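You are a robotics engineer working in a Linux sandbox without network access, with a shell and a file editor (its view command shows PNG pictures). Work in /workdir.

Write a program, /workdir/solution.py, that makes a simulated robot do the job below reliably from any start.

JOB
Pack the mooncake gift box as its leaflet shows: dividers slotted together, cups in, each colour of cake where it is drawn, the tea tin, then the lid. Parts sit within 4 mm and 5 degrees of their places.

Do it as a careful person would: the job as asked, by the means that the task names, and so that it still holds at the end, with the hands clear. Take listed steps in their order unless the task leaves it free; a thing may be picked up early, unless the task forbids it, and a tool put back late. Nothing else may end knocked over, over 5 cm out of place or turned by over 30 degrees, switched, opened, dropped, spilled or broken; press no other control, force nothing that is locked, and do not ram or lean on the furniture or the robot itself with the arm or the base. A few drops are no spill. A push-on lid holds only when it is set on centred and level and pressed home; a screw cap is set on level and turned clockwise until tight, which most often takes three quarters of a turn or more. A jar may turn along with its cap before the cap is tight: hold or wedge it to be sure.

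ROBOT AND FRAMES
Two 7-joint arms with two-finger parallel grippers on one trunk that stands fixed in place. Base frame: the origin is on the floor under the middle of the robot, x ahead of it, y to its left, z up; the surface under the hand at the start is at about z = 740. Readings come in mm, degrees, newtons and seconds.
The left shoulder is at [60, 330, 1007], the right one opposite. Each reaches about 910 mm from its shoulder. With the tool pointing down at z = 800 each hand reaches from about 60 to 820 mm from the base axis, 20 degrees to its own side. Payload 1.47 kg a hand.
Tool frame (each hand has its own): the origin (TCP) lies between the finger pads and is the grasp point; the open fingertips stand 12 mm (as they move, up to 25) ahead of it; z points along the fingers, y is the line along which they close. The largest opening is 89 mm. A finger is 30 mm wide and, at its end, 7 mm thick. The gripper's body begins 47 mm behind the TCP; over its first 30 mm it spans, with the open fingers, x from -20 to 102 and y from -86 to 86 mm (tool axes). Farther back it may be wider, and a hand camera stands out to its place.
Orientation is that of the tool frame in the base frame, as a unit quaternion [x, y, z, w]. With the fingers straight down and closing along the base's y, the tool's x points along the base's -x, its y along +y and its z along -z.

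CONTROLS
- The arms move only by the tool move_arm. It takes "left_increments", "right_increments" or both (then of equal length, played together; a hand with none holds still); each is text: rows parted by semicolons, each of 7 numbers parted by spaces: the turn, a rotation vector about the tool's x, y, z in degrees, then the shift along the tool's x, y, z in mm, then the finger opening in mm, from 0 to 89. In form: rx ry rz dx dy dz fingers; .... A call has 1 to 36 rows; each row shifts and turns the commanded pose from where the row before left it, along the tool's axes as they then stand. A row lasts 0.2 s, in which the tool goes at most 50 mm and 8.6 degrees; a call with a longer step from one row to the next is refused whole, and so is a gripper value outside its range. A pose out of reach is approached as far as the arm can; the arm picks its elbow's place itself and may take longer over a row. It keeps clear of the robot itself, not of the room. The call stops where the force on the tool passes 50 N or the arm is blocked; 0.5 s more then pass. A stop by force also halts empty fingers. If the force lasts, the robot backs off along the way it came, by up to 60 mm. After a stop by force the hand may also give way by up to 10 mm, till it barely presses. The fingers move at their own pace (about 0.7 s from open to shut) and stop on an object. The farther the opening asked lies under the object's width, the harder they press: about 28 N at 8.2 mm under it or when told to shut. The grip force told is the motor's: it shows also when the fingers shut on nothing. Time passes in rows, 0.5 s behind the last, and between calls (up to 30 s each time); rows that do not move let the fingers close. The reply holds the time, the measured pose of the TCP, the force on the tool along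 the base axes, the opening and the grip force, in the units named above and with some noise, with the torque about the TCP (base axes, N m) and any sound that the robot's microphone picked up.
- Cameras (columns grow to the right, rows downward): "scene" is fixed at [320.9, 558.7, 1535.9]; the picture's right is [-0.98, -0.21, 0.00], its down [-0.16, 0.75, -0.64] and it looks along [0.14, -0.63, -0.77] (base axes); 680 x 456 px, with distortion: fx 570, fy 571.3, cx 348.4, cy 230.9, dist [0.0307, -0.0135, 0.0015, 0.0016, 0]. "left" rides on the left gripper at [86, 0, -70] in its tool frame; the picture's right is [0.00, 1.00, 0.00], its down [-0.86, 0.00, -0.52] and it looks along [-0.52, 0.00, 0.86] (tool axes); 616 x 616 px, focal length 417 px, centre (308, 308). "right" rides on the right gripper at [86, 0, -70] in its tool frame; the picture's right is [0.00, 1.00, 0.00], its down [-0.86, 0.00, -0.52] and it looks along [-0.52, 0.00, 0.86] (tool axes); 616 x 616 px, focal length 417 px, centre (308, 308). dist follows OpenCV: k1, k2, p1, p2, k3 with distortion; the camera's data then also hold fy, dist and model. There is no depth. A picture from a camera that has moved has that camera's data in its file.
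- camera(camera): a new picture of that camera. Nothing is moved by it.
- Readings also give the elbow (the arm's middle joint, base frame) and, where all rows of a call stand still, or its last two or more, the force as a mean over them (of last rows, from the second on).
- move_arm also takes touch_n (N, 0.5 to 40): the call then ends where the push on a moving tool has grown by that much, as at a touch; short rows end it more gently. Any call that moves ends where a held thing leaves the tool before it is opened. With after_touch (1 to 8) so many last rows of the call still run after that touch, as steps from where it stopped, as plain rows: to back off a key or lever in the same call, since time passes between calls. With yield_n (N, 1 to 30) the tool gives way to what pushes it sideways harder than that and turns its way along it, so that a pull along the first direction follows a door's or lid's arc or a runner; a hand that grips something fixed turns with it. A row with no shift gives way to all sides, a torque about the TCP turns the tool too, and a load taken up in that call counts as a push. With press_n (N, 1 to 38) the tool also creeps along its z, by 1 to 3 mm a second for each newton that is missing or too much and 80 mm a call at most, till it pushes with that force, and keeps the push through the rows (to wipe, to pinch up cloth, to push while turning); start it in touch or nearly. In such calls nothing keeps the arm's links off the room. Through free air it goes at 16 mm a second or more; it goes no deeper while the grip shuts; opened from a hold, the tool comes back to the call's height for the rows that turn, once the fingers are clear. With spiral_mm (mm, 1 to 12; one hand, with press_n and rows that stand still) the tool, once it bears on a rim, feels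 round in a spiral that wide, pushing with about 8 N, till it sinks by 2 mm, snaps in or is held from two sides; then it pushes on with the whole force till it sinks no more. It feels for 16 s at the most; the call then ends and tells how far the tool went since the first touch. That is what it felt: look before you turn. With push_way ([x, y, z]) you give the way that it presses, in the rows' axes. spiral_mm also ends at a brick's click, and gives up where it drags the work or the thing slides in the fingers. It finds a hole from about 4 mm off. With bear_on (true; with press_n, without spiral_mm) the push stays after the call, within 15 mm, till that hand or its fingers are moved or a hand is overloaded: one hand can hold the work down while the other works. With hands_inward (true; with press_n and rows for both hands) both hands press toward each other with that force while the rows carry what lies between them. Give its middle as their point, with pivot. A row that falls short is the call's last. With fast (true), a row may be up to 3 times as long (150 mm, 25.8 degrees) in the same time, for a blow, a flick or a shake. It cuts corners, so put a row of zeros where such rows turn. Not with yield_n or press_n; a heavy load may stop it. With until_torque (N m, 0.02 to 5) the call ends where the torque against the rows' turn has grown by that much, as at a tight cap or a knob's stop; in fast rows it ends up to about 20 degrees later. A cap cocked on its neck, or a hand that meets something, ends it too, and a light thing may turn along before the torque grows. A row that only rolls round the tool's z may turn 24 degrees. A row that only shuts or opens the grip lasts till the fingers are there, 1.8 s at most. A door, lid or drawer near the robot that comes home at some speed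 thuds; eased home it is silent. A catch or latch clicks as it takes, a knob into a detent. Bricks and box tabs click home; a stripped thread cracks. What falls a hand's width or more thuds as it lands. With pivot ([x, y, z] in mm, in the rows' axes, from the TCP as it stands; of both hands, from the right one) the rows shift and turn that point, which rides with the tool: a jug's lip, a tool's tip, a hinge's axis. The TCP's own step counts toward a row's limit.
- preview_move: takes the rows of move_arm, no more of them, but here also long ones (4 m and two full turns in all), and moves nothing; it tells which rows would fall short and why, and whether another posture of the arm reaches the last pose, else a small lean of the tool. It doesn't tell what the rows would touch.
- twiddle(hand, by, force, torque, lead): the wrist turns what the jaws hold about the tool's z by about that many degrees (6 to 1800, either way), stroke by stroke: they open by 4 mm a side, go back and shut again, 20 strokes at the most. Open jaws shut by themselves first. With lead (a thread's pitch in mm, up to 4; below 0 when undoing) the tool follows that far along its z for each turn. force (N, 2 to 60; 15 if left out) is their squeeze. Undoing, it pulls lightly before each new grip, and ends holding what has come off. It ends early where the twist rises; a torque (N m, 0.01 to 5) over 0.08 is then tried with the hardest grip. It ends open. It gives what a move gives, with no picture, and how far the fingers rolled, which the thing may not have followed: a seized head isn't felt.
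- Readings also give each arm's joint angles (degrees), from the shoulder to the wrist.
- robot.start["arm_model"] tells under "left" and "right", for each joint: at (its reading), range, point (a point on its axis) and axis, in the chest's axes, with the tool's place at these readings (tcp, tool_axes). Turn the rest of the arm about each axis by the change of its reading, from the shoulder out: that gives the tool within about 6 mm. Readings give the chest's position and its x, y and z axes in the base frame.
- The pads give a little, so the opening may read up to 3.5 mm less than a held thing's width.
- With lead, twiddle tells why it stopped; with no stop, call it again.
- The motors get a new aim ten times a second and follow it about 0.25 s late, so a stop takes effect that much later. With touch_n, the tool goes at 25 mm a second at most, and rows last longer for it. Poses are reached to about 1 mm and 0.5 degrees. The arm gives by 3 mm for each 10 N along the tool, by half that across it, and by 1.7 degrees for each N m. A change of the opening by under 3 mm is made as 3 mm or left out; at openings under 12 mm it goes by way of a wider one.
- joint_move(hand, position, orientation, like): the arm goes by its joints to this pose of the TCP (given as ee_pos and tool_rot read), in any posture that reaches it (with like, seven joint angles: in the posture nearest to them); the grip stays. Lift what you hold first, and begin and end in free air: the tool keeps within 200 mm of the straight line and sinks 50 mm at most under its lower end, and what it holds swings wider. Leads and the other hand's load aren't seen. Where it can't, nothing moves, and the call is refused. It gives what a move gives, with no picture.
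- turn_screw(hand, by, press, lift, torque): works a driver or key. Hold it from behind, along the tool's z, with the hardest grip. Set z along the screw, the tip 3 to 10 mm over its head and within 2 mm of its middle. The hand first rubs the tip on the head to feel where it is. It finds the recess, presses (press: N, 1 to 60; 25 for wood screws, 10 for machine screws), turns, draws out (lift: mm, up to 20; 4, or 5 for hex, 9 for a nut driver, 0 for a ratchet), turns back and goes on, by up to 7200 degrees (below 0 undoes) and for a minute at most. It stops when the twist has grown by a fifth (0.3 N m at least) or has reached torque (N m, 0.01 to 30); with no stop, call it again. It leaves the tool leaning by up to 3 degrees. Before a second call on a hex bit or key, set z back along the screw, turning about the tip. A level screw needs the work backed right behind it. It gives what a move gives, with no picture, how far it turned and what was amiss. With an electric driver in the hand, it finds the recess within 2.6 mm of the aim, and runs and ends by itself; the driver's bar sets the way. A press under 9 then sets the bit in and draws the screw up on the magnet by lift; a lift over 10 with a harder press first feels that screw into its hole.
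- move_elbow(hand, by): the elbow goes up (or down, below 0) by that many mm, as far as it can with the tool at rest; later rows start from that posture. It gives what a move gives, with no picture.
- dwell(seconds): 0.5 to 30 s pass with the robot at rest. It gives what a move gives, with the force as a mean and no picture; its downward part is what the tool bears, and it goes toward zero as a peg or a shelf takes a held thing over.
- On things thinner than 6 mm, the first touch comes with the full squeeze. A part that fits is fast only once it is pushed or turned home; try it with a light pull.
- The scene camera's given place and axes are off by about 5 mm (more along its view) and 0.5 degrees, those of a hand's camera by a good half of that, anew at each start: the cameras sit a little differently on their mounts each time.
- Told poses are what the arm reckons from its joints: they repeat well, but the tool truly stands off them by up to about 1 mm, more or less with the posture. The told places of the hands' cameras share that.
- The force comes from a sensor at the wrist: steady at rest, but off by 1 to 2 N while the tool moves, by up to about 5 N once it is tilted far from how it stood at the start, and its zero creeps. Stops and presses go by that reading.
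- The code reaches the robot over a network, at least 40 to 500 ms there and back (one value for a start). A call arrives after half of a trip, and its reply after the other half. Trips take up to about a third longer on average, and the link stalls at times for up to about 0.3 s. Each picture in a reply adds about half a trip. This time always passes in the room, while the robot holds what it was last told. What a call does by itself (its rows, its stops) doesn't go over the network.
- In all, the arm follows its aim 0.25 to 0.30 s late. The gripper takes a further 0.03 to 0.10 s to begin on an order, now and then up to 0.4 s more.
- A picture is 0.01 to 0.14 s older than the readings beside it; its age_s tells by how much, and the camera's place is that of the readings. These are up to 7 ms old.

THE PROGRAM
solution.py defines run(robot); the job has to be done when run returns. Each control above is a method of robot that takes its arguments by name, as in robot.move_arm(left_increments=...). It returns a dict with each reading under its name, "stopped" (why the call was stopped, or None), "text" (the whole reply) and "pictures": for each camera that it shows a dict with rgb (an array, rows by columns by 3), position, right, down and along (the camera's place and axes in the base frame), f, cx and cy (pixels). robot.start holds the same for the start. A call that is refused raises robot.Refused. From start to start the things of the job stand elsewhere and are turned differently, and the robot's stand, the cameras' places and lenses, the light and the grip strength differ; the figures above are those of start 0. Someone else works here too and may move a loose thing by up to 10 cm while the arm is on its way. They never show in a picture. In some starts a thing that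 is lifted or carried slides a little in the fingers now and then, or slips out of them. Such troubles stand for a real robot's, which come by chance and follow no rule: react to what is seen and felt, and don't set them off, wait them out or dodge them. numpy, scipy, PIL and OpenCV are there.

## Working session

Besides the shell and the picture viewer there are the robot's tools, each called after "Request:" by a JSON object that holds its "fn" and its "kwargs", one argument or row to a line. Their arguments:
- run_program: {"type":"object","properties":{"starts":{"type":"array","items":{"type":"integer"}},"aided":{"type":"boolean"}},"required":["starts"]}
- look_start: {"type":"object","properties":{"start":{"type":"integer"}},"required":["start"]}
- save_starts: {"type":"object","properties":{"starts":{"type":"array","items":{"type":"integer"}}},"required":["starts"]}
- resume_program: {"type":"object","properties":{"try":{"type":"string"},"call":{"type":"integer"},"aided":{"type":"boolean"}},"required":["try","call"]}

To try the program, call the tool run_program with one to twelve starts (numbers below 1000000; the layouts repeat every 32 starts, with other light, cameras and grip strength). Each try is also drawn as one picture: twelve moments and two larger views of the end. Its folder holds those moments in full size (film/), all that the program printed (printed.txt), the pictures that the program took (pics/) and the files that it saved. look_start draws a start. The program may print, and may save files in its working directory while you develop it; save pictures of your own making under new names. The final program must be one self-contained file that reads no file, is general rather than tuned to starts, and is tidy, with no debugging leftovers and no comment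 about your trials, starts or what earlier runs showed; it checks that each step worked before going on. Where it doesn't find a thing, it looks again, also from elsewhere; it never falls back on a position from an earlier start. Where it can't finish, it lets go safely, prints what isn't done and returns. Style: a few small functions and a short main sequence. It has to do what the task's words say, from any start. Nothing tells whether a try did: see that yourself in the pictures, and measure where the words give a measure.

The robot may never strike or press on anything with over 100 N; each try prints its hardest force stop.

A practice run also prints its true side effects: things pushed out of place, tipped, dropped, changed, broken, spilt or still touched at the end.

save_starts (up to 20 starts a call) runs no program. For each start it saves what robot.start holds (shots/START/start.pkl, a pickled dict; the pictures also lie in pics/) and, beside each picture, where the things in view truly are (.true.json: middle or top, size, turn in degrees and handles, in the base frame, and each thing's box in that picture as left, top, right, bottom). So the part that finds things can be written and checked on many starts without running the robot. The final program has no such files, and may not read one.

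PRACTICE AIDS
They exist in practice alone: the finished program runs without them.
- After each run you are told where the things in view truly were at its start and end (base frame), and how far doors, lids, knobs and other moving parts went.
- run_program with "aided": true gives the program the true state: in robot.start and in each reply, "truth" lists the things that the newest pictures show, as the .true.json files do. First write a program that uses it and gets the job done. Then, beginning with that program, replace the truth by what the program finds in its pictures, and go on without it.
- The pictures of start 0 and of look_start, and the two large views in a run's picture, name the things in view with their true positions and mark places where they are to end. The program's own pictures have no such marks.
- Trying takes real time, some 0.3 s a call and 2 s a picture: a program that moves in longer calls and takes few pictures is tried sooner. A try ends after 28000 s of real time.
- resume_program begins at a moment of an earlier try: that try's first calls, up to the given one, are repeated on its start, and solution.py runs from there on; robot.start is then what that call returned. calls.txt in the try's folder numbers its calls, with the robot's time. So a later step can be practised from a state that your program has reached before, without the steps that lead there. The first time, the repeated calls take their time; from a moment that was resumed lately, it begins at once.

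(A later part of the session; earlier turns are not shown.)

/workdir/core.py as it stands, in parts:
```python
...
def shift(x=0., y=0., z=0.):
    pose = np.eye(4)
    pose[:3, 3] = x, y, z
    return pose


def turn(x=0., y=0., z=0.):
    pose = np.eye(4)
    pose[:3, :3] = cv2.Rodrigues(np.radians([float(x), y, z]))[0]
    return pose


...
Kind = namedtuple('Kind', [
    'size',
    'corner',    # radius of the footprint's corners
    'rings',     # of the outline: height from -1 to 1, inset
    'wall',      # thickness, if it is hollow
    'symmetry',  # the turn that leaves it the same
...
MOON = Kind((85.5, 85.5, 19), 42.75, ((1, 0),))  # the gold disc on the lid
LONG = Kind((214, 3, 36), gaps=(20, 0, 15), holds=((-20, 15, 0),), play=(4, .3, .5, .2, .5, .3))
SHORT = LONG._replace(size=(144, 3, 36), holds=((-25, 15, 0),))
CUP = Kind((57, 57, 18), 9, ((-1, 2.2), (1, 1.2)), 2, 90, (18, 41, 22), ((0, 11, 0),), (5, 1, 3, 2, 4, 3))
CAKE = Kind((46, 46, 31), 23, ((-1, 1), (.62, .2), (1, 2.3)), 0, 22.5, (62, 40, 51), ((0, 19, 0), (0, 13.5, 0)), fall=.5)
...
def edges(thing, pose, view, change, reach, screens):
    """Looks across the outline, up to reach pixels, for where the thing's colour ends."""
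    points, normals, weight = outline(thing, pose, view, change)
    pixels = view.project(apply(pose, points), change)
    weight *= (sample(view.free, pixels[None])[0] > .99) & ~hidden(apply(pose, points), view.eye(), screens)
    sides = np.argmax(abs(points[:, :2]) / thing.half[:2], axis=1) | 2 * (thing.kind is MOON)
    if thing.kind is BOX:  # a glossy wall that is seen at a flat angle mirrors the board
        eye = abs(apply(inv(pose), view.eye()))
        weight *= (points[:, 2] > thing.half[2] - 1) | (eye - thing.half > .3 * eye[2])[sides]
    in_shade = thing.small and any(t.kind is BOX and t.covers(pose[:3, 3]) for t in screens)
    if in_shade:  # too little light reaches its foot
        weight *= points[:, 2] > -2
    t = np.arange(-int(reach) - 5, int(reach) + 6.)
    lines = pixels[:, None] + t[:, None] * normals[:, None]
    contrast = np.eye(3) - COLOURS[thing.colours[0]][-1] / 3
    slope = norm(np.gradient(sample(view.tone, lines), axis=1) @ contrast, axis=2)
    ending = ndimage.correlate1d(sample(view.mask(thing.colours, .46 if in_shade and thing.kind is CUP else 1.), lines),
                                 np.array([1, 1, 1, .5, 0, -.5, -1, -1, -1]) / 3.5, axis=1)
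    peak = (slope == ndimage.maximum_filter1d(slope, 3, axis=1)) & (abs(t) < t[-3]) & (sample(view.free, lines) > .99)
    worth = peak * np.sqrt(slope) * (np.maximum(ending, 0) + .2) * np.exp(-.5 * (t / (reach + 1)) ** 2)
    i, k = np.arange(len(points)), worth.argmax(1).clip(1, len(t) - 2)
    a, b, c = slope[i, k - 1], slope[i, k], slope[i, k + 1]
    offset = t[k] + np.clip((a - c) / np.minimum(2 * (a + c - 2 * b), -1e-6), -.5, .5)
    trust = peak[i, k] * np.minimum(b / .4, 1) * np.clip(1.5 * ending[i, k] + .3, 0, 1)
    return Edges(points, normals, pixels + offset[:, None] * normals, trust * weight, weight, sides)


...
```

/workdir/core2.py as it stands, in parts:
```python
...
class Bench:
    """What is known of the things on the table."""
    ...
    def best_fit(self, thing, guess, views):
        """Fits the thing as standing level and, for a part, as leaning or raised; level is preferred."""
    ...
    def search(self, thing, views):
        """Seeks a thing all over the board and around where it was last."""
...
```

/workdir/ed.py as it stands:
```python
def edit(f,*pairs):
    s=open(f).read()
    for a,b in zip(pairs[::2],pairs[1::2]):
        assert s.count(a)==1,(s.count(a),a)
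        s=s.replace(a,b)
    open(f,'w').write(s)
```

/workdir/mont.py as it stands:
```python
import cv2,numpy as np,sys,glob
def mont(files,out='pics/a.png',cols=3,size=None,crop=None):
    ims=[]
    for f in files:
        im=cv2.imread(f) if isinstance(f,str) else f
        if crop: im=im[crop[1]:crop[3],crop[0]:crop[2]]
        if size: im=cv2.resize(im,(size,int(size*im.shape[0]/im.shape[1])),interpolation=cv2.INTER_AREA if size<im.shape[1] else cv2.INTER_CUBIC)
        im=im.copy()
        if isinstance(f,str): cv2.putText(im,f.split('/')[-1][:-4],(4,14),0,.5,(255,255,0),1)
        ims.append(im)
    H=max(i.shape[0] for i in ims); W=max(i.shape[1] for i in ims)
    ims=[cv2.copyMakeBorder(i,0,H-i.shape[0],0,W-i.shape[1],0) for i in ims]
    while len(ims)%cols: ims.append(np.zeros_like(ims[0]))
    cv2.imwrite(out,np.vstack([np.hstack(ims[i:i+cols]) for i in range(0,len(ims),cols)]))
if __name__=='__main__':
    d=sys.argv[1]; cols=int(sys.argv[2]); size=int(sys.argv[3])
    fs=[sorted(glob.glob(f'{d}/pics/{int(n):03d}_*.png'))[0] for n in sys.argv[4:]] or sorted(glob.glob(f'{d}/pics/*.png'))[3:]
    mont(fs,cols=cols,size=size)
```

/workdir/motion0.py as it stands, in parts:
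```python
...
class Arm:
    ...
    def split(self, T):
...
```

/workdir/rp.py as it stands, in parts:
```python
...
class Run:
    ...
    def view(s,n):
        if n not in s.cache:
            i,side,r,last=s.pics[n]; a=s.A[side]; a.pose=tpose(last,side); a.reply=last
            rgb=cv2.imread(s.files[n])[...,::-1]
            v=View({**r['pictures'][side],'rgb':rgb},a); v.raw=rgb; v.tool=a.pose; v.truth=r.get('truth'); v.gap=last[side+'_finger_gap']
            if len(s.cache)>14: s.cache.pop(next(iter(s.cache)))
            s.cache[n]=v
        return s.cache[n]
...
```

```bash
cd /workdir && ls && cat b8.py && cat b9.py && cat rp.py && cat lg.py && cat sh.py && cat ed.py
```

```text
__pycache__
b1.py
b2.py
b2a.py
b2b.py
b3.py
b4.py
b5.py
b6.py
b7.py
b8.py
b9.py
ba.py
c1.py
cal0.py
col0.py
col1.py
col2.py
core.py
core2.py
core2_v1.py
core2_v2.py
core3.py
core3_v2.py
core_v1.py
core_v2.py
d1.py
d2.py
d3.py
data0.py
ds.py
e1.py
e2.py
e3.py
ed.py
ev.py
final.py
g1.py
g2.py
hist.py
leaf0.py
lg.py
lib0.py
mk.sh
mont.py
motion0.py
o1.txt
o2.txt
o3.txt
o4.txt
o62.txt
o78.txt
oA.txt
oB.txt
pics
rp.py
runs
sh.py
shots
solution.py
st.py
st2.py
start0
t1.py
t10.py
t11.py
t12.py
t2.py
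t3.py
t4.py
t5.py
t6.py
t7.py
t8.py
t9.py
tab.py
tab2.py
tail.py
v1.py
v2.py
v3.py
v4.py
var62.py
var78.py
varA.py
varB.py
vision0.py
vision1.py
x1.py
x2.py
x3.py
x4.py
x5.py
"""Survey benchmark: every part against the truth."""
from rp import *
NAMES = {LONG.size: 'long divider', SHORT.size: 'short divider', CUP.size: 'cake cup', CAKE.size: 'mooncake', TIN.size: 'tea tin'}
for d in sorted(sum((glob.glob('runs/'+p) for p in sys.argv[1:]),[])):
    R=Run(d[5:]); V=[R.view(n) for n in (3,4,5,6)]; T=[t for n in range(3,12) for t in R.pics[n][2].get('truth') or []]
    M={s:a.mount for s,a in R.A.items()}
    for a in R.A.values(): a.mount=np.eye(4); a.doubt=6
    b=Bench(); b.find(b.board,V); b.update([b.lid],V); b.find(b.box,V)
    for s,a in R.A.items(): a.mount=M[s]; a.doubt=0
    F={}; old=Bench.best_fit
    def bf(s,t,g,v):
        f=old(s,t,g,v); F.setdefault(t,[]).append(f); return f
    Bench.best_fit=bf; b.update(b.parts[:-1],V); Bench.best_fit=old
    out=[]
    for p in b.parts[:-1]:
        if not p.seen: out.append(f'{p.name} MISSING'); continue
        t=min([t for t in T if t['name']==NAMES[p.kind.size]],key=lambda t:norm(p.pose[:3,3]-t['centre'])); e=norm(p.pose[:3,3]-t['centre']); tl=norm(tilt_and_yaw(p.pose)[0])
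        me=max(f.score for f in F[p] if norm((f.pose-p.pose)[:3,3])<15); other=max([f.score for f in F[p] if norm((f.pose-p.pose)[:3,3])>15]+[0])
        out.append(p.name[:3]+' %d'%(100*me)+('/%d'%(100*other) if p.kind in (CAKE,TIN) else '')+(f' !e{e:.0f} t{tl:.0f}/{t["tilt"]}' if e>4 or abs(tl-t['tilt'])>7 else ''))
    print(d[5:],', '.join(out),flush=True)
"""In-box measurements replayed."""
from rp import *
NAMES = {LONG.size: 'long divider', SHORT.size: 'short divider', CUP.size: 'cake cup', CAKE.size: 'mooncake', TIN.size: 'tea tin'}
from collections import defaultdict
S=defaultdict(list)
for d in sorted(sum((glob.glob('runs/'+p) for p in sys.argv[2:]),[])):
    R=Run(d[5:]); b=Bench(); b.board.pose=shift(*map(float,re.search(r'search board \[(.*?)\]',R.log)[1].split())); b.board.seen=True; L=R.log.split('\n'); out=[]
    for prev,l in zip(L,L[1:]):
        m=re.search(r'p(\d+) \d+s\]   track (.*?) (True|False)',l); part=next((p for p in b.parts if not p.packed),None)
        if 'PACKED' in l: part.packed=True; part.seen=True
        if m and 'rebox' in prev and 'togoal' in l and m[2]==part.name and re.search(sys.argv[1],m[2]) and part.kind is not LID:
            n=int(m[1]); V=[R.view(n-4),R.view(n-3)]; T=[t for k in range(n-4,n+1) for t in R.pics[k][2]['truth']]
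            B=[t for t in T if t['name']=='mooncake box'][0]
            b.put(b.box,shift(*map(float,re.search(r'\] \[(.*?)\] tilt',prev)[1].split()))@turn(z=B['yaw']+90+float(prev.split()[-1])))
            f=b.best_fit(part,b.goal(part),V); t=min([t for t in T if t['name']==NAMES[part.kind.size]],key=lambda t:norm(f.pose[:3,3]-t['centre']))
            e=f.pose[:3,3]-t['centre']; tl=norm(tilt_and_yaw(f.pose)[0])
            S[part.kind.size].append((norm(e[:2]),tl,f.score*100)); out.append(f'{(V[0].tool[:3,:3].T@e)[:2]} {f.score:.2f}'+(f' T{tl:.0f}' if tl>1 else ''))
    print(d[5:],*out,flush=True)
for k,a in S.items(): a=np.array(a); print(k,np.percentile(a[:,0],[50,90,100]),(a[:,1]>1).sum(),np.percentile(a[:,2],[0,50]))
"""Rebuilds the views of a recorded run."""
import pickle,glob,sys,time,re
exec(open('core.py').read()+open('core2.py').read()+open('core3.py').read())
from mont import mont
np.set_printoptions(suppress=True,precision=1,linewidth=200)
class FA:
    def __init__(s,side): s.side=side; s.mount=np.eye(4); s.doubt=0.; s.greys=[]
def tpose(r,side):
    P=shift(*r[side+'_ee_pos']); P[:3,:3]=Rotation.from_quat(r[side+'_tool_rot']).as_matrix(); return P
class Run:
    def __init__(s,name):
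        s.name=name; s.rec=pickle.load(open(f'runs/{name}/rec.pkl','rb')); s.A={k:FA(k) for k in ('left','right')}; s.pics={}; s.cache={}
        n=2; last=s.rec[0][2]
        for i,(nm,a,r) in enumerate(s.rec):
            if nm=='camera': n+=1; s.pics[n]=(i,a['camera'],r,last)
            else: last=r
        s.files=sorted(glob.glob(f'runs/{name}/pics/*.png'))
        s.log=open(f'runs/{name}/log.txt').read()
        for side,ns in (('left',(3,4)),('right',(5,6))):
            for n in ns: s.view(n)
        for m in re.finditer(r'p(\d+) \d+s\]   calib \S+ \[(.*?)\] \[(.*?)\]',s.log):
            a=s.A[s.pics[int(m[1])][1]]; a.mount=a.mount@shift(*map(float,m[2].split()))@turn(*map(float,m[3].split()))
    def view(s,n):
        if n not in s.cache:
            i,side,r,last=s.pics[n]; a=s.A[side]; a.pose=tpose(last,side); a.reply=last
            rgb=cv2.imread(s.files[n])[...,::-1]
            v=View({**r['pictures'][side],'rgb':rgb},a); v.raw=rgb; v.tool=a.pose; v.truth=r.get('truth'); v.gap=last[side+'_finger_gap']
            if len(s.cache)>14: s.cache.pop(next(iter(s.cache)))
            s.cache[n]=v
        return s.cache[n]
def draw(v,thing,pose,reach=None,screens=(),gamma=.6):
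    im=np.uint8(255*(v.raw[...,::-1]/255.)**gamma).copy()
    im[(v.free>0)!=(cv2.erode(v.free,np.ones((3,3)))>0)]=(255,0,255)
    if thing is not None:
        e=edges(thing,pose,v,np.eye(4),reach or 10,screens)
        for p,q,t,w in zip(v.project(apply(pose,e.points)),e.pixels,e.trust,e.weight):
            cv2.circle(im,tuple(np.int32(p*16)),24,(0,255,255) if w else (128,128,128),-1,16,4)
            if t>.05: cv2.circle(im,tuple(np.int32(q*16)),24,(0,int(100+155*t),0),-1,16,4)
    return im
def tp(t,kind=None): return shift(*t['centre'])@turn(z=t['yaw'])
import sys,re
f,a,b=sys.argv[1],int(sys.argv[2]),int(sys.argv[3])
prev=None
for l in open(f'runs/{f}/log.txt'):
    m=re.match(r'\[(\d+) p(\d+) (\d+)s\] (.*)',l)
    if not m: print(l.rstrip()); continue
    c=int(m[1]); t=m[4]
    if not a<=c<=b: continue
    if len(sys.argv)>4 and not re.search(sys.argv[4],t): continue
    key=(m[1],m[2])
    if 'track' in t and key==prev and 'True' in t and 'togoal' not in t and 'box' not in t: continue
    if 'track' in t: prev=key
    t=re.sub(r'stopped in (row \d+) \(\w+ hand\): the force on the tool changed by as much as was asked[^\[]*',r'touch \1 ',t)
    t=re.sub(r'(grip .*\]) \[[^\[]*\]$',r'\1',t); t=t.replace('cup for the ','cup/').replace('truetilt','tt'); t=re.sub(r'\| guess \[[^\]]*\] tilt \d+','| g',t)
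    t=re.sub(r'\s+',' ',t).replace('[ ','[').replace(' ]',']')
    print(m[1],'p'+m[2],t[:200])
"""sh.py size cols RUN:pic ...  raw pictures"""
import sys,glob
from mont import *
ims=[]
for a in sys.argv[3:]:
    r,ns=a.split(':'); F=sorted(glob.glob(f'runs/{r}/pics/*.png'))
    for n in ns.split(','):
        im=np.uint8(255*(cv2.imread(F[int(n)])/255.)**.75); cv2.putText(im,f'{r} p{n}',(4,22),0,.8,(255,255,0),2); ims.append(im)
mont(ims,cols=int(sys.argv[2]),size=int(sys.argv[1]))
def edit(f,*pairs):
    s=open(f).read()
    for a,b in zip(pairs[::2],pairs[1::2]):
        assert s.count(a)==1,(s.count(a),a)
        s=s.replace(a,b)
    open(f,'w').write(s)
```

```bash
cd /workdir && cat ev.py d1.py hist.py; ls runs 2>/dev/null | tail -30; ls tries 2>/dev/null | tail -30
```

```text
import sys,pickle,numpy as np,glob
np.set_printoptions(suppress=True,precision=1,linewidth=200)
G={'long divider':[(0,0)],'short divider':[(0,-36.5),(0,36.5)],'cake cup':[(37.25,-73),(37.25,0),(37.25,73),(-37.25,-73),(-37.25,73)],'tea tin':[(-37.25,0)]}
G['mooncake']=G['cake cup']
Z={'long divider':774,'short divider':774,'cake cup':765,'mooncake':775,'tea tin':776}
def ev(d,verbose):
    rec=pickle.load(open(d+'/rec.pkl','rb'))
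    last={}
    box=None
    for i,(n,a,r) in enumerate(rec):
        tr=r.get('truth') or []
        if n!='camera': continue
        b=[t for t in tr if t['name']=='mooncake box']
        if b: box=b[0]
        if box is None: continue
        yaw=(box['yaw']+45)%90-45; c,s=np.cos(np.radians(yaw)),np.sin(np.radians(yaw))
        for t in tr:
            q=np.subtract(t['centre'],box['centre']); q=np.array([c*q[0]+s*q[1],-s*q[0]+c*q[1]])
            if t['name'] in G and abs(q[0])<76 and abs(q[1])<111 and t['centre'][2]<800:
                k=int(np.argmin([np.linalg.norm(q-g) for g in G[t['name']]]))
                last[t['name'],k]=(i,q-G[t['name']][k],t['centre'][2]-Z[t['name']],t['tilt'],(t['yaw']-yaw+45)%90-45,t['size'])
            if t['name']=='mooncake box lid' and np.linalg.norm(q)<40: last['lid',0]=(i,q,t['centre'][2]-806,t['tilt'],(t['yaw']-yaw+45)%90-45,t['size'])
    worst=max(last.items(),key=lambda kv:np.linalg.norm(kv[1][1]))
    print(d,len(last),'worst',worst[0],np.linalg.norm(worst[1][1]).round(1),'dz',max(abs(v[2]) for v in last.values()),'tilt',max(v[3] for v in last.values()),'yaw',max(abs(v[4]) for k,v in last.items() if k[0] not in('mooncake','tea tin')),
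       'all',np.sort([np.linalg.norm(v[1]) for v in last.values()])[::-1][:6])
    if verbose:
        for k,v in last.items(): print('  ',k,*v)
for p in sys.argv[1].split(','):
    for d in sorted(glob.glob(f'runs/{p}')): ev(d,len(sys.argv)>2)
from rp import *
R=Run(sys.argv[1]); V=[R.view(n) for n in (3,4,5,6)]
b=Bench(); b.find(b.board,V); b.update([b.lid],V); b.find(b.box,V)
old=Bench.best_fit
def bf(s,t,g,v):
    f=old(s,t,g,v); print('  ',t.name,g[:3,3],'->',f.pose[:3,3],'tilt %.0f'%norm(tilt_and_yaw(f.pose)[0]),'%.2f/%.2f'%(f.score,f.weakest)); return f
Bench.best_fit=bf
for nm in sys.argv[2:]:
    b.search([p for p in b.parts if p.name==nm][0],V); [p for p in b.parts if p.name==nm][0].seen=False
for v in []:
    for t in v.truth:
        if t['name'] in('mooncake','tea tin'):
            px=v.project(np.array(t['centre'])+[0,0,14]+grid([-8,0,8],[-8,0,8],[0]))[None]
            print(t['name'],t['centre'],np.median(sample(v.hsv,px)[0],0)*[1,100,1])
    px=v.project(apply(b.board.pose,grid([-120,120],[-330,-200,0,300],[6])))[None]; print('board',np.median(sample(v.hsv,px)[0],0)*[1,100,1])
import sys,pickle,numpy as np
from ev import G,Z
d='runs/'+sys.argv[2]
rec=pickle.load(open(d+'/rec.pkl','rb'))
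last={};box=None;lb=None;p=2
for i,(n,a,r) in enumerate(rec):
    tr=r.get('truth') or []
    if n!='camera': continue
    p+=1
    b=[t for t in tr if t['name']=='mooncake box']
    if b: box=b[0]
    if box is None: continue
    if lb is None or np.linalg.norm(np.subtract(lb['centre'],box['centre']))>1.2 or lb['yaw']!=box['yaw']: print(i,'p',p,'BOX',box['centre'],box['yaw']); lb=box
    yaw=(box['yaw']+45)%90-45; c,s=np.cos(np.radians(yaw)),np.sin(np.radians(yaw))
    for t in tr:
        q=np.subtract(t['centre'],box['centre']); q=np.array([c*q[0]+s*q[1],-s*q[0]+c*q[1]])
        if t['name'] in G and abs(q[0])<76 and abs(q[1])<111 and t['centre'][2]<800:
            k=int(np.argmin([np.linalg.norm(q-g) for g in G[t['name']]])); e=q-G[t['name']][k]
            if (t['name'],k) not in last or np.linalg.norm(last[t['name'],k]-e)>1.5:
                print(i,'p',p,t['name'],k,e.round(1),t['centre'],t['tilt']); last[t['name'],k]=e
017_start1
017_start65
018_start1
019_start1
019_start10
019_start23
019_start4
019_start9
020_start1
020_start12
020_start14
020_start15
020_start16
020_start4
021_start4
021_start44
021_start46
021_start47
021_start48
021_start49
021_start50
021_start51
022_start51
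022_start52
022_start53
022_start54
022_start56
022_start57
022_start58
022_start59
```

```bash
cd /workdir && python3 sh.py 500 2 022_start59:3,4,5,6 && python3 d1.py 022_start59 'long divider' 'short divider'
```

```text
   long divider [598. 236. 770.] -> [597.7 234.1 770. ] tilt 0 0.80/0.64
   long divider [594. 200. 770.] -> [597.7 233.2 770. ] tilt 0 0.79/0.63
   long divider [602. 276. 770.] -> [598.7 247.7 770. ] tilt 0 0.76/0.50
   long divider [506. 212. 770.] -> [504.3 207.2 770. ] tilt 0 0.59/0.46
   long divider [510. 260. 770.] -> [510.2 276.5 770. ] tilt 0 0.71/0.58
   short divider [594. 200. 770.] -> [595.7 212.5 770. ] tilt 0 0.90/0.71
   short divider [598. 240. 770.] -> [595.9 214.  770. ] tilt 0 0.88/0.66
   short divider [554. 244. 770.] -> [552.  238.3 770. ] tilt 0 0.86/0.81
   short divider [510. 244. 770.] -> [507.3 241.9 770. ] tilt 0 0.90/0.85
   short divider [602. 276. 770.] -> [599.8 260.4 770. ] tilt 0 0.84/0.57
```

View /workdir/pics/a.png

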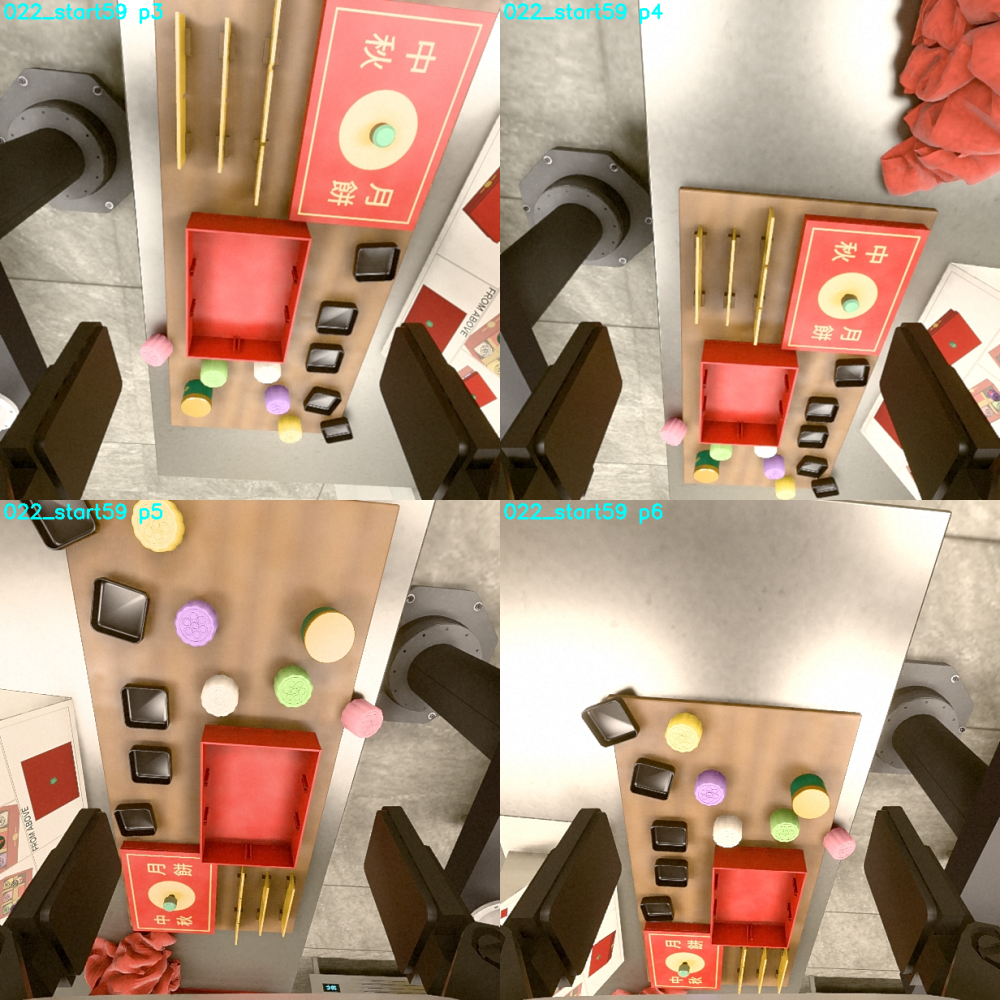

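```bash
cd /workdir && cp core.py core_v3.py && cp core2.py core2_v3.py && cp core3.py core3_v3.py && python3 - <<'E'
from ed import edit
edit('core.py',"""    sides = np.argmax(abs(points[:, :2]) / thing.half[:2], axis=1) | 2 * (thing.kind is MOON)
""","""    sides = np.argmax(abs(points[:, :2]) / thing.half[:2], axis=1) | 2 * (thing.kind is MOON)
    if thing.kind in DIVIDERS:  # its two ends count apart, for they tell its length
        sides = np.round(.75 * points[:, 0] / thing.half[0])
""","""CUP = Kind(""","""DIVIDERS = LONG, SHORT
CUP = Kind(""")
E
cat > b10.py <<'E'
"""Divider identity: scores at true and false places."""
from rp import *
for d in sorted(sum((glob.glob('runs/'+p) for p in sys.argv[1:]),[])):
    R=Run(d[5:]); V=[R.view(n) for n in (3,4,5,6)]; T=[t for n in range(3,7) for t in R.pics[n][2].get('truth') or []]
    b=Bench(); b.board.pose=shift(*map(float,re.search(r'search board \[(.*?)\]',R.log)[1].split())); b.board.seen=True
    L=[t for t in T if t['name']=='long divider'][:1]; S=list({tuple(t['centre']):t for t in T if t['name']=='short divider'}.values())
    out=[]
    n=int(re.search(r'p(\d+) \d+s\]   track long divider',R.log)[1]); C=[R.view(n-1),R.view(n)]
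    for W in (V,C):
      for t in L+S:
        yaw=t['yaw'] if t['size'][0]>t['size'][1] else t['yaw']+90
        f=b.best_fit(b.parts[0],shift(*t['centre'])@turn(z=yaw),W)
        out.append('%d/%d'%(100*f.score,100*f.weakest)+('(e%.0f)'%norm(f.pose[:3,3]-t['centre']) if t in L else ''))
      out.append('|')
      for t in S:
        yaw=t['yaw'] if t['size'][0]>t['size'][1] else t['yaw']+90
        f=b.best_fit(b.parts[1],shift(*t['centre'])@turn(z=yaw),W)
        out.append('%d/%d'%(100*f.score,100*f.weakest)+'(e%.0f)'%norm(f.pose[:3,3]-t['centre']))
      out.append('||')
    print(d[5:],*out,flush=True)
E
(python3 b10.py '019*' '020*' > o1.txt 2>&1 &) ; python3 b10.py '021*' '022*'; sleep 5; cat o1.txt
```

```text
021_start4 81/67(e1) 66/12 70/20 | 89/78(e1) 91/77(e1) || 97/91(e1) 56/10 69/9 | 81/69(e1) 92/86(e1) ||
021_start44 71/62(e1) 50/6 50/7 | 71/65(e1) 71/67(e1) || 98/93(e1) 61/12 67/11 | 81/72(e1) 88/83(e1) ||
021_start46 69/60(e1) 65/9 63/9 | 81/70(e2) 82/73(e2) || 96/92(e1) 54/8 67/8 | 79/66(e1) 90/84(e1) ||
021_start47 85/70(e2) 65/9 67/9 | 83/79(e1) 87/79(e1) || 95/82(e1) 44/7 64/8 | 79/61(e1) 90/83(e1) ||
021_start48 70/61(e2) 57/8 56/9 | 74/68(e3) 74/68(e2) || 97/89(e1) 59/13 69/13 | 79/70(e0) 88/82(e0) ||
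021_start49 61/48(e5) 50/8 49/9 | 64/54(e5) 65/50(e5) || 87/82(e0) 50/14 56/10 | 77/66(e1) 81/75(e0) ||
021_start50 85/67(e1) 59/10 63/7 | 81/70(e1) 86/81(e1) || 97/92(e1) 57/9 64/10 | 82/73(e1) 89/84(e1) ||
021_start51 73/54(e1) 51/8 50/13 | 76/65(e1) 74/63(e1) || 98/92(e1) 56/13 67/9 | 82/69(e0) 91/85(e1) ||
022_start51 72/51(e1) 50/7 47/11 | 75/63(e1) 75/64(e1) || 98/93(e1) 57/13 68/10 | 82/68(e0) 90/83(e1) ||
022_start52 61/57(e1) 43/7 45/8 | 58/53(e2) 61/52(e1) || 95/89(e0) 58/13 68/11 | 81/68(e0) 89/83(e1) ||
022_start53 78/65(e1) 61/12 55/6 | 78/68(e1) 82/79(e2) || 97/92(e1) 55/10 64/11 | 81/73(e0) 88/84(e0) ||
022_start54 75/65(e1) 58/8 58/8 | 75/68(e1) 74/70(e1) || 96/90(e0) 58/13 67/12 | 78/71(e1) 88/84(e1) ||
022_start56 86/66(e1) 68/10 62/16 | 91/81(e1) 85/71(e1) || 97/91(e1) 58/14 68/11 | 80/73(e1) 89/81(e1) ||
022_start57 78/65(e1) 52/9 59/10 | 73/68(e1) 79/76(e2) || 97/92(e1) 56/10 65/10 | 81/72(e0) 88/78(e0) ||
022_start58 83/67(e1) 56/5 60/6 | 86/82(e2) 87/81(e1) || 97/91(e1) 55/11 68/9 | 81/71(e0) 91/86(e1) ||
022_start59 79/63(e1) 70/8 64/9 | 89/82(e1) 85/75(e1) || 87/80(e0) 74/33 78/50 | 96/91(e0) 89/80(e0) ||
019_start1 86/71(e1) 68/8 70/9 | 88/84(e1) 91/83(e1) || 97/93(e1) 61/11 70/11 | 80/72(e1) 90/84(e1) ||
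019_start10 80/65(e0) 62/7 55/9 | 80/73(e1) 83/77(e0) || 97/92(e0) 58/11 68/11 | 82/67(e0) 91/86(e0) ||
019_start23 83/63(e2) 58/7 59/13 | 81/69(e1) 77/70(e1) || 93/81(e1) 55/11 66/11 | 76/70(e2) 87/79(e1) ||
019_start4 61/53(e2) 48/9 48/9 | 59/52(e2) 59/50(e2) || 96/90(e1) 55/9 66/9 | 79/68(e2) 90/85(e1) ||
019_start9 84/66(e2) 62/7 66/8 | 86/76(e2) 87/76(e1) || 94/87(e2) 54/9 67/11 | 81/68(e1) 91/85(e2) ||
Traceback (most recent call last):
  File "/workdir/b10.py", line 8, in <module>
    n=int(re.search(r'p(\d+) \d+s\]   track long divider',R.log)[1]); C=[R.view(n-1),R.view(n)]
          ~~~~~~~~~~~~~~~~~~~~~~~~~~~~~~~~~~~~~~~~~~~~~~~~~~~~~~^^^
TypeError: 'NoneType' object is not subscriptable
```

```bash
cd /workdir && sed -i "s|{f.score:.2f}'+|{f.score:.2f}/{f.weakest:.2f}'+|" b9.py && (python3 b9.py divider '019*' '020_start1[2-6]' > o1.txt 2>&1 &) ; cd /workdir; python3 b9.py divider '021*' '022_start5[2-8]'; sleep 3; cat o1.txt
```

```text
021_start4 [ 2.6 -0.9] 0.89/0.78 [ 0.2 -1.3] 0.81/0.76 [-1.5 -1.3] 0.80/0.77 [-1.4 -1.2] 0.81/0.77
021_start44 [-0.3 -0.6] 0.80/0.71 [-1.5 -0.2] 0.82/0.70 [-0.7 -0.6] 0.77/0.71
021_start46 [-0.2  0.4] 0.76/0.63 [-2.1  0. ] 0.74/0.67 [-2.6  0.3] 0.67/0.59
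021_start47 [0.1 0.6] 0.79/0.69 [0.3 0.3] 0.77/0.73 [-0.   0.6] 0.77/0.74
021_start48 [-0.2 -0.5] 0.80/0.73 [-1.7  0.4] 0.78/0.67 [-2.  -0.3] 0.78/0.68
021_start49 [0.5 0.4] 0.81/0.73 [-0.3  0.3] 0.79/0.67 [-0.2  0.2] 0.80/0.66
021_start50 [-0.2  0.7] 0.80/0.70 [ 0.1 -0.6] 0.79/0.67 [ 0.1 -0.5] 0.78/0.73
021_start51 [-0.3  0.1] 0.80/0.70 [0.7 1.3] 0.66/0.62 [-0.5  1.1] 0.73/0.70
022_start52 [-0.6  0.2] 0.81/0.75 [-0.9  0.6] 0.79/0.69 [-1.   0.8] 0.77/0.68
022_start53 [0.2 0.1] 0.81/0.70 [-1.3 -0.2] 0.78/0.67 [-0.2  0.3] 0.80/0.71
022_start54 [ 0.3 -0. ] 0.81/0.74 [-1.7 -0.1] 0.79/0.71 [-1.3  0. ] 0.78/0.67
022_start56 [-0.4  0.7] 0.77/0.70 [-0.  -0.6] 0.92/0.87 [-0.5 -0.2] 0.74/0.65
022_start57 [0.9 0.2] 0.81/0.68 [-0.2 -1.2] 0.78/0.67 [-0.6 -1.1] 0.76/0.66
022_start58 [-0.1  0.9] 0.80/0.70 [-0.5 -0.3] 0.76/0.65 [-0.7  0.4] 0.77/0.66
(214, 3, 36) [0.6 1.2 2.8] 0 [75.9 80.4]
(144, 3, 36) [1.2 2.  2.6] 0 [66.5 78. ]
019_start1 [0.1 0.1] 0.82/0.73 [-2.1  0.3] 0.77/0.65 [-2.4  0.6] 0.80/0.65
019_start10 [-0.2  0.1] 0.82/0.75 [-1.2 -0.1] 0.80/0.76 [-0.5  0.4] 0.81/0.77
019_start23 [-0.1  0.6] 0.77/0.75 [-1.8  1.2] 0.79/0.73 [-0.9  0.6] 0.76/0.70
019_start4 [-0.9 -1. ] 0.79/0.72 [-1.7 -0.1] 0.79/0.70 [-2.1  0.1] 0.74/0.60
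019_start9 [-1.8 -0. ] 0.78/0.71 [-1.1  0.6] 0.75/0.69 [-1.4  1.3] 0.73/0.64 [-0.5  0.7] 0.72/0.66
020_start12
020_start14
020_start15
020_start16
(214, 3, 36) [0.6 1.6 1.8] 0 [77.  78.8]
(144, 3, 36) [1.7 2.2 2.5] 0 [71.9 76.8]
```

```bash
cd /workdir && python3 lg.py 022_start51 60 175
```

```text
64 p26  rebox 0.87/0.72 [-0.3 -0.3] [532.3 116.2 776.] tilt 0 ERR [0.3 0.2 0.] tt 0 dyaw 0.6
64 p26  track long divider True 0.79/0.60/0.58 [532. 116.6 774.] tilt 0 ERR [-0. 0.6 0.] tt 0 dyaw 0.7 togoal [0.5 0.2 0.]
64 p26 PACKED long divider
68 p28  track short divider True 0.80/0.84/0.73 [425.9 358.2 770.] tilt 0 ERR [-0.1 1.2 0.] tt 0 dyaw 0.5
68 p28 PLAN short divider left lean 0 [0.5 95. 294.5] [-29.3 34.8 442.7] to [535.8 79.8 774.]
71 p28  grip 0 (1.4s): 2.9 25.2 [428.4 333.2 796.1] [-0.2, -0.5, 0.8]
74 p29  held short divider 0.74 moved [-0.3 0.1 -0.] [-0. 0. -0.2] [535.4 79.3 850.3] tilt 0 ERR [0.4 0.3 13.3] tt 2 dyaw -0.7 | g ERR [0.7 0.2 13.3] tt 2 dyaw -0.5
74 p29  hoverbox 0.80/0.50 [532.2 116.6 776.] tilt 0 ERR [0.2 0.6 0.] tt 0 dyaw 0.6
79 p29  stop: touch row 19 [511.0, 76.7, 815.2] [-0.3, -0.9, 1.2]
83 p29  stop: touch row 20 [512.4, 76.7, 814.6] [-0.5, -0.3, 2.0]
89 p29  stop: touch row 19 [509.3, 76.7, 815.0] [-0.8, -0.7, 0.7]
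95 p29  stop: touch row 20 [510.6, 78.3, 814.9] [0.0, -0.7, 1.3]
101 p29  stop: touch row 6 [511.2, 76.0, 846.5] [-0.6, -0.3, 0.3]
107 p29  stop: touch row 20 [513.7, 77.3, 814.7] [-0.6, -0.7, 0.8]
111 p29  stop: touch row 20 [508.5, 76.6, 814.5] [-0.3, -0.5, 1.0]
116 p29  stop: touch row 18 [512.2, 79.1, 819.8] [0.2, -0.3, 0.0]
122 p29  stop: touch row 6 [509.8, 74.5, 846.5] [-0.7, -0.8, 1.5]
128 p29  stop: touch row 7 [512.6, 75.8, 845.7] [-0.3, -0.7, 0.6]
134 p29  stop: touch row 20 [509.2, 78.0, 814.8] [-0.3, -0.7, 1.2]
135 p29 TROUBLE the short divider does not go down
137 p29  stop: touch row 24 [428.5, 333.9, 820.7] [-0.2, -0.4, 0.8]
138 p29  grip 15 (1.4s): 14.8 0.1 [428.5 333.9 820.7] [0.2, -0.6, 0.1]
150 p33  track lid True 0.58/0.44/0.37 [642. 362.3 761.5] tilt 0 ERR [-0. 1.3 0.] tt 0 dyaw 0.5
150 p33  track box True 0.68/0.61/0.59 [530.5 119.2 776.] tilt 0 ERR [0.5 3.2 0.] tt 0 dyaw 0.6
156 p36  rebox 0.94/0.87 [-1.1 -2.2] [529.4 117. 776.] tilt 0 ERR [-0.6 1. 0.] tt 0 dyaw 0.0
163 p39  rebox 0.93/0.84 [0.6 0.1] [530. 117. 776.] tilt 0 ERR [-0. 1. 0.] tt 0 dyaw 0.5
163 p39  track short divider True 0.76/0.45/0.72 [423.3 356.7 771.1] tilt 7 ERR [-0.7 -0.3 1.1] tt 12 dyaw 0.3
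167 p41  track short divider True 0.90/0.92/0.86 [423.3 357.8 771.] tilt 12 ERR [-0.7 0.8 1.] tt 12 dyaw 0.5
167 p41 PLAN short divider left lean 0 [-0.4 95.9 234.8] [-29.3 35.8 441.] to [534.1 80.8 774.]
171 p41  grip 0 (1.5s): 3.2 24.8 [420. 332.4 797.5] [-0.1, -0.2, 0.9]
174 p42  held short divider 0.96 moved [-0.5 0.1 -0.] [-0. -0. -0.1] [532.9 80.1 850.3] tilt 0 ERR [-0.1 0.1 1.3] tt 0 dyaw 0.1 | g ERR [0.5 0.1 1.3] tt 0 dyaw 0.2
174 p42  hoverbox 0.75/0.50 [529.9 117.3 776.] tilt 0 ERR [-0.1 1.3 0.] tt 0 dyaw 0.5
```

```bash
cd /workdir && grep -H TROUBLE runs/02[12]*/log.txt runs/019*/log.txt | grep -v 022_start59 | cut -c6-150; python3 lg.py 022_start51 630 700; python3 lg.py 022_start54 285 420
```

```text
021_start44/log.txt:[108 p36 240s] TROUBLE stopped in row 5 (left hand): the held thing left the tool; the commanded pose is now the measured one
021_start44/log.txt:[488 p145 1001s] TROUBLE stopped in row 9 (right hand): the held thing left the tool; the commanded pose is now the measured 
021_start51/log.txt:[308 p87 544s] TROUBLE the fingers missed the yellow cake
021_start51/log.txt:[346 p99 610s] TROUBLE stopped in row 3 (left hand): the held thing left the tool; the commanded pose is now the measured one
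021_start51/log.txt:[380 p111 672s] TROUBLE the fingers missed the yellow cake
021_start51/log.txt:[415 p123 741s] TROUBLE the fingers missed the yellow cake
021_start51/log.txt:[451 p135 806s] TROUBLE the fingers missed the yellow cake
021_start51/log.txt:[488 p147 871s] TROUBLE the fingers missed the yellow cake
021_start51/log.txt:[526 p160 940s] TROUBLE the yellow cake is not in the hand
021_start51/log.txt:[563 p176 1005s] TROUBLE found no steady way to take the yellow cake
022_start51/log.txt:[135 p29 244s] TROUBLE the short divider does not go down
022_start51/log.txt:[379 p100 701s] TROUBLE stopped in row 9 (right hand): the held thing left the tool; the commanded pose is now the measured o
022_start51/log.txt:[652 p183 1210s] TROUBLE the lid is not where it was thought to be
022_start54/log.txt:[324 p88 673s] TROUBLE the cup for the purple cake does not go down
022_start54/log.txt:[359 p100 754s] TROUBLE the hand met something on its way to the cup for the purple cake
022_start54/log.txt:[393 p113 829s] TROUBLE the cup for the purple cake is not in the hand
022_start56/log.txt:[230 p71 418s] TROUBLE the hand met something on its way to the cup for the green cake
019_start10/log.txt:[493 p140 950s] TROUBLE the left arm fell short
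019_start4/log.txt:[64 p22 142s] TROUBLE stopped in row 6 (left hand): the held thing left the tool; the commanded pose is now the measured one
019_start4/log.txt:[151 p50 294s] TROUBLE the cup for the yellow cake is not where it was thought to be
019_start4/log.txt:[175 p60 337s] TROUBLE no hand can get at the cup for the yellow cake
632 p178  rebox 0.93/0.88 [0.6 -0.1] [529.8 117.2 776.] tilt 0 ERR [-0.2 1.2 0.] tt 0 dyaw 1.0
636 p180  track lid True 0.58/0.60/0.33 [641.8 361.8 761.5] tilt 0 ERR [-0.2 0.8 0.] tt 0 dyaw 0.4
636 p180 PLAN lid left lean 0 [3.1 272.3 508.4] [-24.4 301.4 446.2] to [529.8 117.2 793.5]
640 p180  grip 0 (1.6s): 24.1 27.5 [641.6 361.9 803.9] [-0.5, -1.3, 1.6]
643 p181  held lid 0.83 moved [0. -0.9 0.7] [0.1 0.7 -0.] [528.9 116.5 871.4] tilt 1 ERR [1. -0.5 0.9] tt 1 dyaw 0.6 | g ERR [0.8 0.4 0.2] tt 1 dyaw 0.6
647 p181  grip 40 (1.4s): 40.0 0.0 [529.7 118. 836.2] [-0.7, -1.5, 1.0]
652 p183  track lid False 0.52/0.60/0.18 [529.8 118.5 793.5] tilt 0 ERR [-0.2 0.5 0.] tt 0 dyaw 0.6 togoal [0.7 -0.1 0.9]
652 p183 TROUBLE the lid is not where it was thought to be
662 p187  track lid True 0.58/0.47/0.48 [529.9 117.4 793.5] tilt 0 ERR [-0.1 -0.6 0.] tt 0 dyaw 0.8 togoal [0.2 0.2 0.]
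662 p187  track lid True 0.58/0.47/0.47 [529.9 117.4 793.5] tilt 0 ERR [-0.1 -0.6 0.] tt 0 dyaw 0.8 togoal [0.1 0.2 0.]
662 p187 PACKED lid
663 p187 END cpu 47.493175533
288 p88  stop: touch row 13 [417.0, 135.6, 816.8] [0.5, 0.7, -0.3]
294 p88  stop: touch row 10 [418.0, 137.6, 824.8] [1.0, 1.2, 0.9]
300 p88  stop: touch row 8 [415.0, 136.9, 830.4] [0.9, 0.8, 0.4]
306 p88  stop: touch row 7 [420.2, 136.1, 830.9] [1.2, 1.3, 0.9]
310 p88  stop: touch row 17 [415.6, 134.9, 807.9] [0.5, 0.5, 0.5]
314 p88  stop: touch row 13 [419.6, 138.4, 816.1] [0.2, -0.1, 0.5]
320 p88  stop: touch row 13 [416.3, 138.6, 816.0] [0.5, 0.3, 0.4]
323 p88  stop: touch row 17 [418.8, 134.4, 808.1] [0.8, 0.5, 0.2]
324 p88 TROUBLE the cup/purple cake does not go down
327 p88  grip 22 (2.1s): 21.6 0.1 [685.3 -302.6 783.2] [0.5, 0.3, -0.3]
339 p92  track lid True 0.77/0.51/0.69 [588.9 294.5 761.5] tilt 0 ERR [0.9 -0.5 0.] tt 0 dyaw -0.1
339 p92  track box True 0.92/0.90/0.90 [453.8 62.1 776.] tilt 0
345 p95  rebox 0.94/0.89 [-0.1 0.2] [453.7 62.2 776.] tilt 0 ERR [-0.3 0.2 0.] tt 0 dyaw 0.2
352 p98  rebox 0.95/0.93 [0.2 -0.1] [453.9 62.2 776.] tilt 0 ERR [-0.1 0.2 0.] tt 0 dyaw -0.1
352 p98  track cup/purple cake False 0.06/0.05/0.07 [680.7 -304.1 761.] tilt 0 ERR [190.7 -293.1 -4.] tt 0 dyaw 14.4
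352 p98  search cup/purple cake [416.4 130.2 765.] 0
356 p100  track cup/purple cake True 0.79/0.90/0.73 [416.2 130.8 765.] tilt 0 ERR [0.2 -0.2 0.] tt 0 dyaw -0.0 togoal [-1.7 -5. 0.]
356 p100 PLAN cup/purple cake left lean 0 [-29.2 118.2 333.1] [-28.5 207.4 332.3] to [418. 135.8 765.]
358 p100  stop: touch row 16 [416.9, 131.2, 791.3] [0.0, 0.3, 0.8]
359 p100 TROUBLE the hand met something on its way to the cup/purple cake
370 p104  track lid True 0.81/0.52/0.77 [589.2 294.2 761.5] tilt 0 ERR [1.2 -0.8 0.] tt 0 dyaw -0.3
370 p104  track box True 0.86/0.36/0.62 [451.9 61.4 776.] tilt 0
376 p107  rebox 0.95/0.91 [1.9 0.9] [453.8 62.3 776.] tilt 0 ERR [-0.2 0.3 0.] tt 0 dyaw 0.2
383 p110  rebox 0.94/0.92 [0.3 -0.] [454.1 62.3 776.] tilt 0 ERR [0.1 0.3 0.] tt 0 dyaw -0.0
383 p110  track cup/purple cake True 0.62/0.00/0.77 [417.2 129.6 765.] tilt 0 ERR [1.2 -1.4 0.] tt 0 dyaw -0.3 togoal [-0.8 -6.4 0.]
387 p112  track cup/purple cake True 0.82/0.89/0.79 [416.3 130.8 765.] tilt 0 ERR [0.3 -0.2 0.] tt 0 dyaw 0.1 togoal [-1.7 -5.2 0.]
387 p112 PLAN cup/purple cake left lean 0 [-29.2 118.3 333.2] [-28.4 207.4 332.3] to [418.1 136. 765.]
389 p112  stop: touch row 16 [417.0, 131.5, 790.7] [0.5, 0.4, -0.1]
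390 p112  grip 41 (1.9s): 41.2 0.0 [417.1 131.4 790.7] [0.6, 0.4, -0.4]
393 p113  held cup/purple cake 0.13 moved [1.2 -0. 0.1] [0. 0.3 0.1] [417.2 135.3 842.5] tilt 0 ERR [2.2 4.3 77.5] tt 0 dyaw -1.0 | g ERR [3.4 4.2 77.3] tt 0 dyaw -1.1
393 p113 TROUBLE the cup/purple cake is not in the hand
395 p113  stop: touch row 29 [416.8, 130.7, 797.7] [0.3, 0.0, 0.5]
396 p113  grip 22 (1.7s): 21.6 0.1 [416.7 130.7 797.8] [0.6, 0.6, -0.3]
408 p117  track lid True 0.79/0.52/0.71 [589.1 294.4 761.5] tilt 0 ERR [1.1 -0.6 0.] tt 0 dyaw -0.2
408 p117  track box True 0.90/0.79/0.81 [453.8 61.7 776.] tilt 0
414 p120  rebox 0.95/0.91 [-0.3 0.5] [453.5 62.2 776.] tilt 0 ERR [0.5 0.2 0.] tt 0 dyaw 0.2
```

```bash
cd /workdir && python3 lg.py 022_start54 255 288; python3 lg.py 022_start54 420 450;  python3 lg.py 022_start56 190 275; python3 sh.py 400 3 022_start54:87,88,99,100,112 022_start51:182
```

```text
255 p83  rebox 0.95/0.90 [-0.2 -0.1] [453.7 62.5 776.] tilt 0 ERR [-0.3 0.5 0.] tt 0 dyaw 0.1
255 p83  track cup/white cake True 0.88/0.90/0.85 [415.3 -10.8 765.] tilt 0 ERR [0.3 0.2 0.] tt 0 dyaw -0.0 togoal [0. -0.9 0.]
255 p83 PACKED cup/white cake
259 p85  track cup/purple cake True 0.70/0.70/0.65 [681.7 -302.4 761.1] tilt 13 ERR [0.7 0.6 3.1] tt 16 dyaw -0.4
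263 p87  track cup/purple cake True 0.53/0.47/0.43 [683. -303.6 761.] tilt 0 ERR [2. -0.6 3.] tt 16 dyaw -2.2
263 p87 PLAN cup/purple cake right lean 0 [2.4 101.4 548.] [52.5 126.6 512.1] to [417.5 136.1 765.]
266 p87  grip 41 (1.8s): 40.8 0.0 [683.2 -303.5 782.3] [0.4, 0.4, -0.5]
269 p88  held cup/purple cake 0.38 moved [0.3 -0. -0.2] [0.5 0.4 -1.4] [416.9 136.2 843.1] tilt 0 ERR [-0.1 8.2 0.1] tt 7 dyaw -2.2 | g ERR [0.2 8.1 0.3] tt 7 dyaw -0.8
269 p88  hoverbox 0.76/0.60 [454.1 62.4 776.] tilt 0 ERR [0.1 0.4 0.] tt 0 dyaw 0.2
272 p88  stop: touch row 13 [417.7, 137.0, 816.9] [0.1, 0.3, -0.5]
278 p88  stop: touch row 12 [416.3, 136.2, 817.0] [0.1, 0.2, -0.2]
284 p88  stop: touch row 13 [418.8, 135.8, 816.9] [0.1, 0.3, -0.5]
288 p88  stop: touch row 13 [417.0, 135.6, 816.8] [0.5, 0.7, -0.3]
421 p123  rebox 0.94/0.92 [0.5 0.1] [454. 62.3 776.] tilt 0 ERR [1. 0.3 0.] tt 0 dyaw -0.0
421 p123  track cup/purple cake True 0.84/0.75/0.76 [415.4 129.8 765.] tilt 0 ERR [0.4 -1.2 0.] tt 0 dyaw -0.2 togoal [-2.5 -6.1 0.]
425 p125  track cup/purple cake True 0.86/0.92/0.81 [415. 130.9 765.] tilt 0 ERR [0. -0.1 0.] tt 0 dyaw 0.5 togoal [-2.9 -5.1 0.]
425 p125 PLAN cup/purple cake left lean 0 [-29.3 119.8 332.1] [-28.5 207.4 332.3] to [418. 135.9 765.]
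428 p125  grip 41 (1.8s): 41.6 0.0 [414.7 130.6 785.7] [0.6, 0.3, -0.5]
431 p126  held cup/purple cake 0.59 moved [1. -0.3 1.6] [0. 0.4 0.1] [416.6 136.2 842.9] tilt 0 ERR [-0.4 0.2 -0.1] tt 0 dyaw 0.1 | g ERR [0.7 -0. -1.7] tt 0 dyaw -0.0
431 p126  hoverbox 0.70/0.55 [453.4 62.4 776.] tilt 0 ERR [0.4 0.4 0.] tt 0 dyaw 0.1
437 p126  grip 22 (2.1s): 22.4 0.2 [417.9 136.2 786.8] [0.7, 0.5, -0.5]
448 p131  rebox 0.94/0.91 [-0.3 -0.] [453.7 62.2 776.] tilt 0 ERR [0.7 0.2 0.] tt 0 dyaw 0.0
448 p131  track cup/purple cake True 0.78/0.67/0.67 [417.8 136.2 765.] tilt 0 ERR [0.8 0.2 0.] tt 0 dyaw 0.0 togoal [0.2 0.4 0.]
448 p131 PACKED cup/purple cake
191 p61  rebox 0.93/0.92 [0.2 0.1] [583.4 -37.9 776.] tilt 0 ERR [0.4 0.1 0.] tt 0 dyaw 0.4
191 p61  track cup/pink cake True 0.83/0.82/0.79 [619.7 -38.5 765.] tilt 0 ERR [-0.3 0.5 0.] tt 0 dyaw 0.0 togoal [-0.9 -0.2 0.]
191 p61 PACKED cup/pink cake
195 p63  track cup/green cake True 0.56/0.64/0.50 [731.6 -174.8 761.] tilt 0 ERR [-0.4 0.2 0.] tt 0 dyaw -0.6
195 p63 PLAN cup/green cake right lean 0 [13. 255.4 613.6] [33. 146.4 594.1] to [621.3 34.8 765.]
201 p63  grip 41 (1.6s): 40.9 0.1 [731.6 -175.1 781.5] [-0.8, 0.2, 0.4]
204 p64  held cup/green cake 0.79 moved [0. 0. 1.9] [-0.2 -0.4 0.4] [621.2 34.8 844.7] tilt 0 ERR [0.2 0.8 0.7] tt 0 dyaw -0.1 | g ERR [0.2 0.8 -1.2] tt 0 dyaw -0.6
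204 p64  hoverbox 0.78/0.64 [582.2 -37.7 776.] tilt 0 ERR [-0.8 0.3 0.] tt 0 dyaw 0.5
212 p64  grip 22 (1.6s): 22.0 0.1 [620.7 34.5 786.3] [-0.8, 0.1, 0.2]
223 p69  rebox 0.93/0.90 [-0.1 -0.] [583.3 -37.9 776.] tilt 0 ERR [0.3 0.1 0.] tt 0 dyaw 0.4
223 p69  track cup/green cake True 0.65/0.64/0.56 [616. 33.9 763.6] tilt 17 ERR [-5. -0.1 -1.4] tt 0 dyaw 2.0 togoal [-5.2 -0.9 -1.4]
227 p71  track cup/green cake True 0.69/0.69/0.66 [621.2 34.7 766.] tilt 5 ERR [0.2 0.7 1.] tt 0 dyaw 0.4 togoal [-0. -0. 1.]
227 p71 PLAN cup/green cake right lean 0 [34.9 145.5 585.4] [33. 146.4 594.] to [621.2 34.7 765.]
229 p71  stop: touch row 16 [619.6, 37.0, 792.8] [-0.6, -0.1, 0.9]
230 p71 TROUBLE the hand met something on its way to the cup/green cake
241 p75  track lid True 0.87/0.65/0.63 [717.2 194.5 761.5] tilt 0 ERR [1.2 -0.5 0.] tt 0 dyaw 0.5
241 p75  track box True 0.79/0.75/0.75 [583.5 -38.7 776.] tilt 0 ERR [0.5 -0.7 0.] tt 0 dyaw 0.6
247 p78  rebox 0.93/0.91 [-0.2 0.8] [583.3 -37.9 776.] tilt 0 ERR [0.3 0.1 0.] tt 0 dyaw 0.4
254 p81  rebox 0.93/0.91 [-0.2 -0.4] [583.2 -38.3 776.] tilt 0 ERR [0.2 -0.3 0.] tt 0 dyaw 0.5
254 p81  track cup/green cake True 0.68/0.67/0.47 [622.1 34.2 765.] tilt 0 ERR [0.1 0.2 0.] tt 0 dyaw -0.3 togoal [1. -0.1 0.]
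254 p81 PACKED cup/green cake
258 p83  track cup/white cake True 0.62/0.63/0.58 [461. 75.5 758.3] tilt 19 ERR [0. 0.5 -0.7] tt 18 dyaw 0.5
258 p83 PLAN cup/white cake left lean 0 [-38.9 118.4 331.2] [-42.3 41.7 580.] to [545.2 -111. 765.]
262 p83  grip 41 (1.4s): 41.6 0.0 [454. 75.3 778.3] [-0.1, 0.0, -0.3]
265 p84  held cup/white cake 0.70 moved [1.9 -0.1 1.2] [0.3 -0.2 -0.4] [546.6 -111.5 844.] tilt 0 ERR [1.6 -1.5 -1.] tt 1 dyaw 0.1 | g ERR [-0.3 -1.4 -2.2] tt 1 dyaw 0.5
265 p84  hoverbox 0.76/0.68 [583. -38.2 776.] tilt 0 ERR [-0. -0.2 0.] tt 0 dyaw 0.5
271 p84  grip 22 (1.6s): 21.7 0.0 [545.6 -111.5 787.] [0.3, -0.1, -0.4]
```

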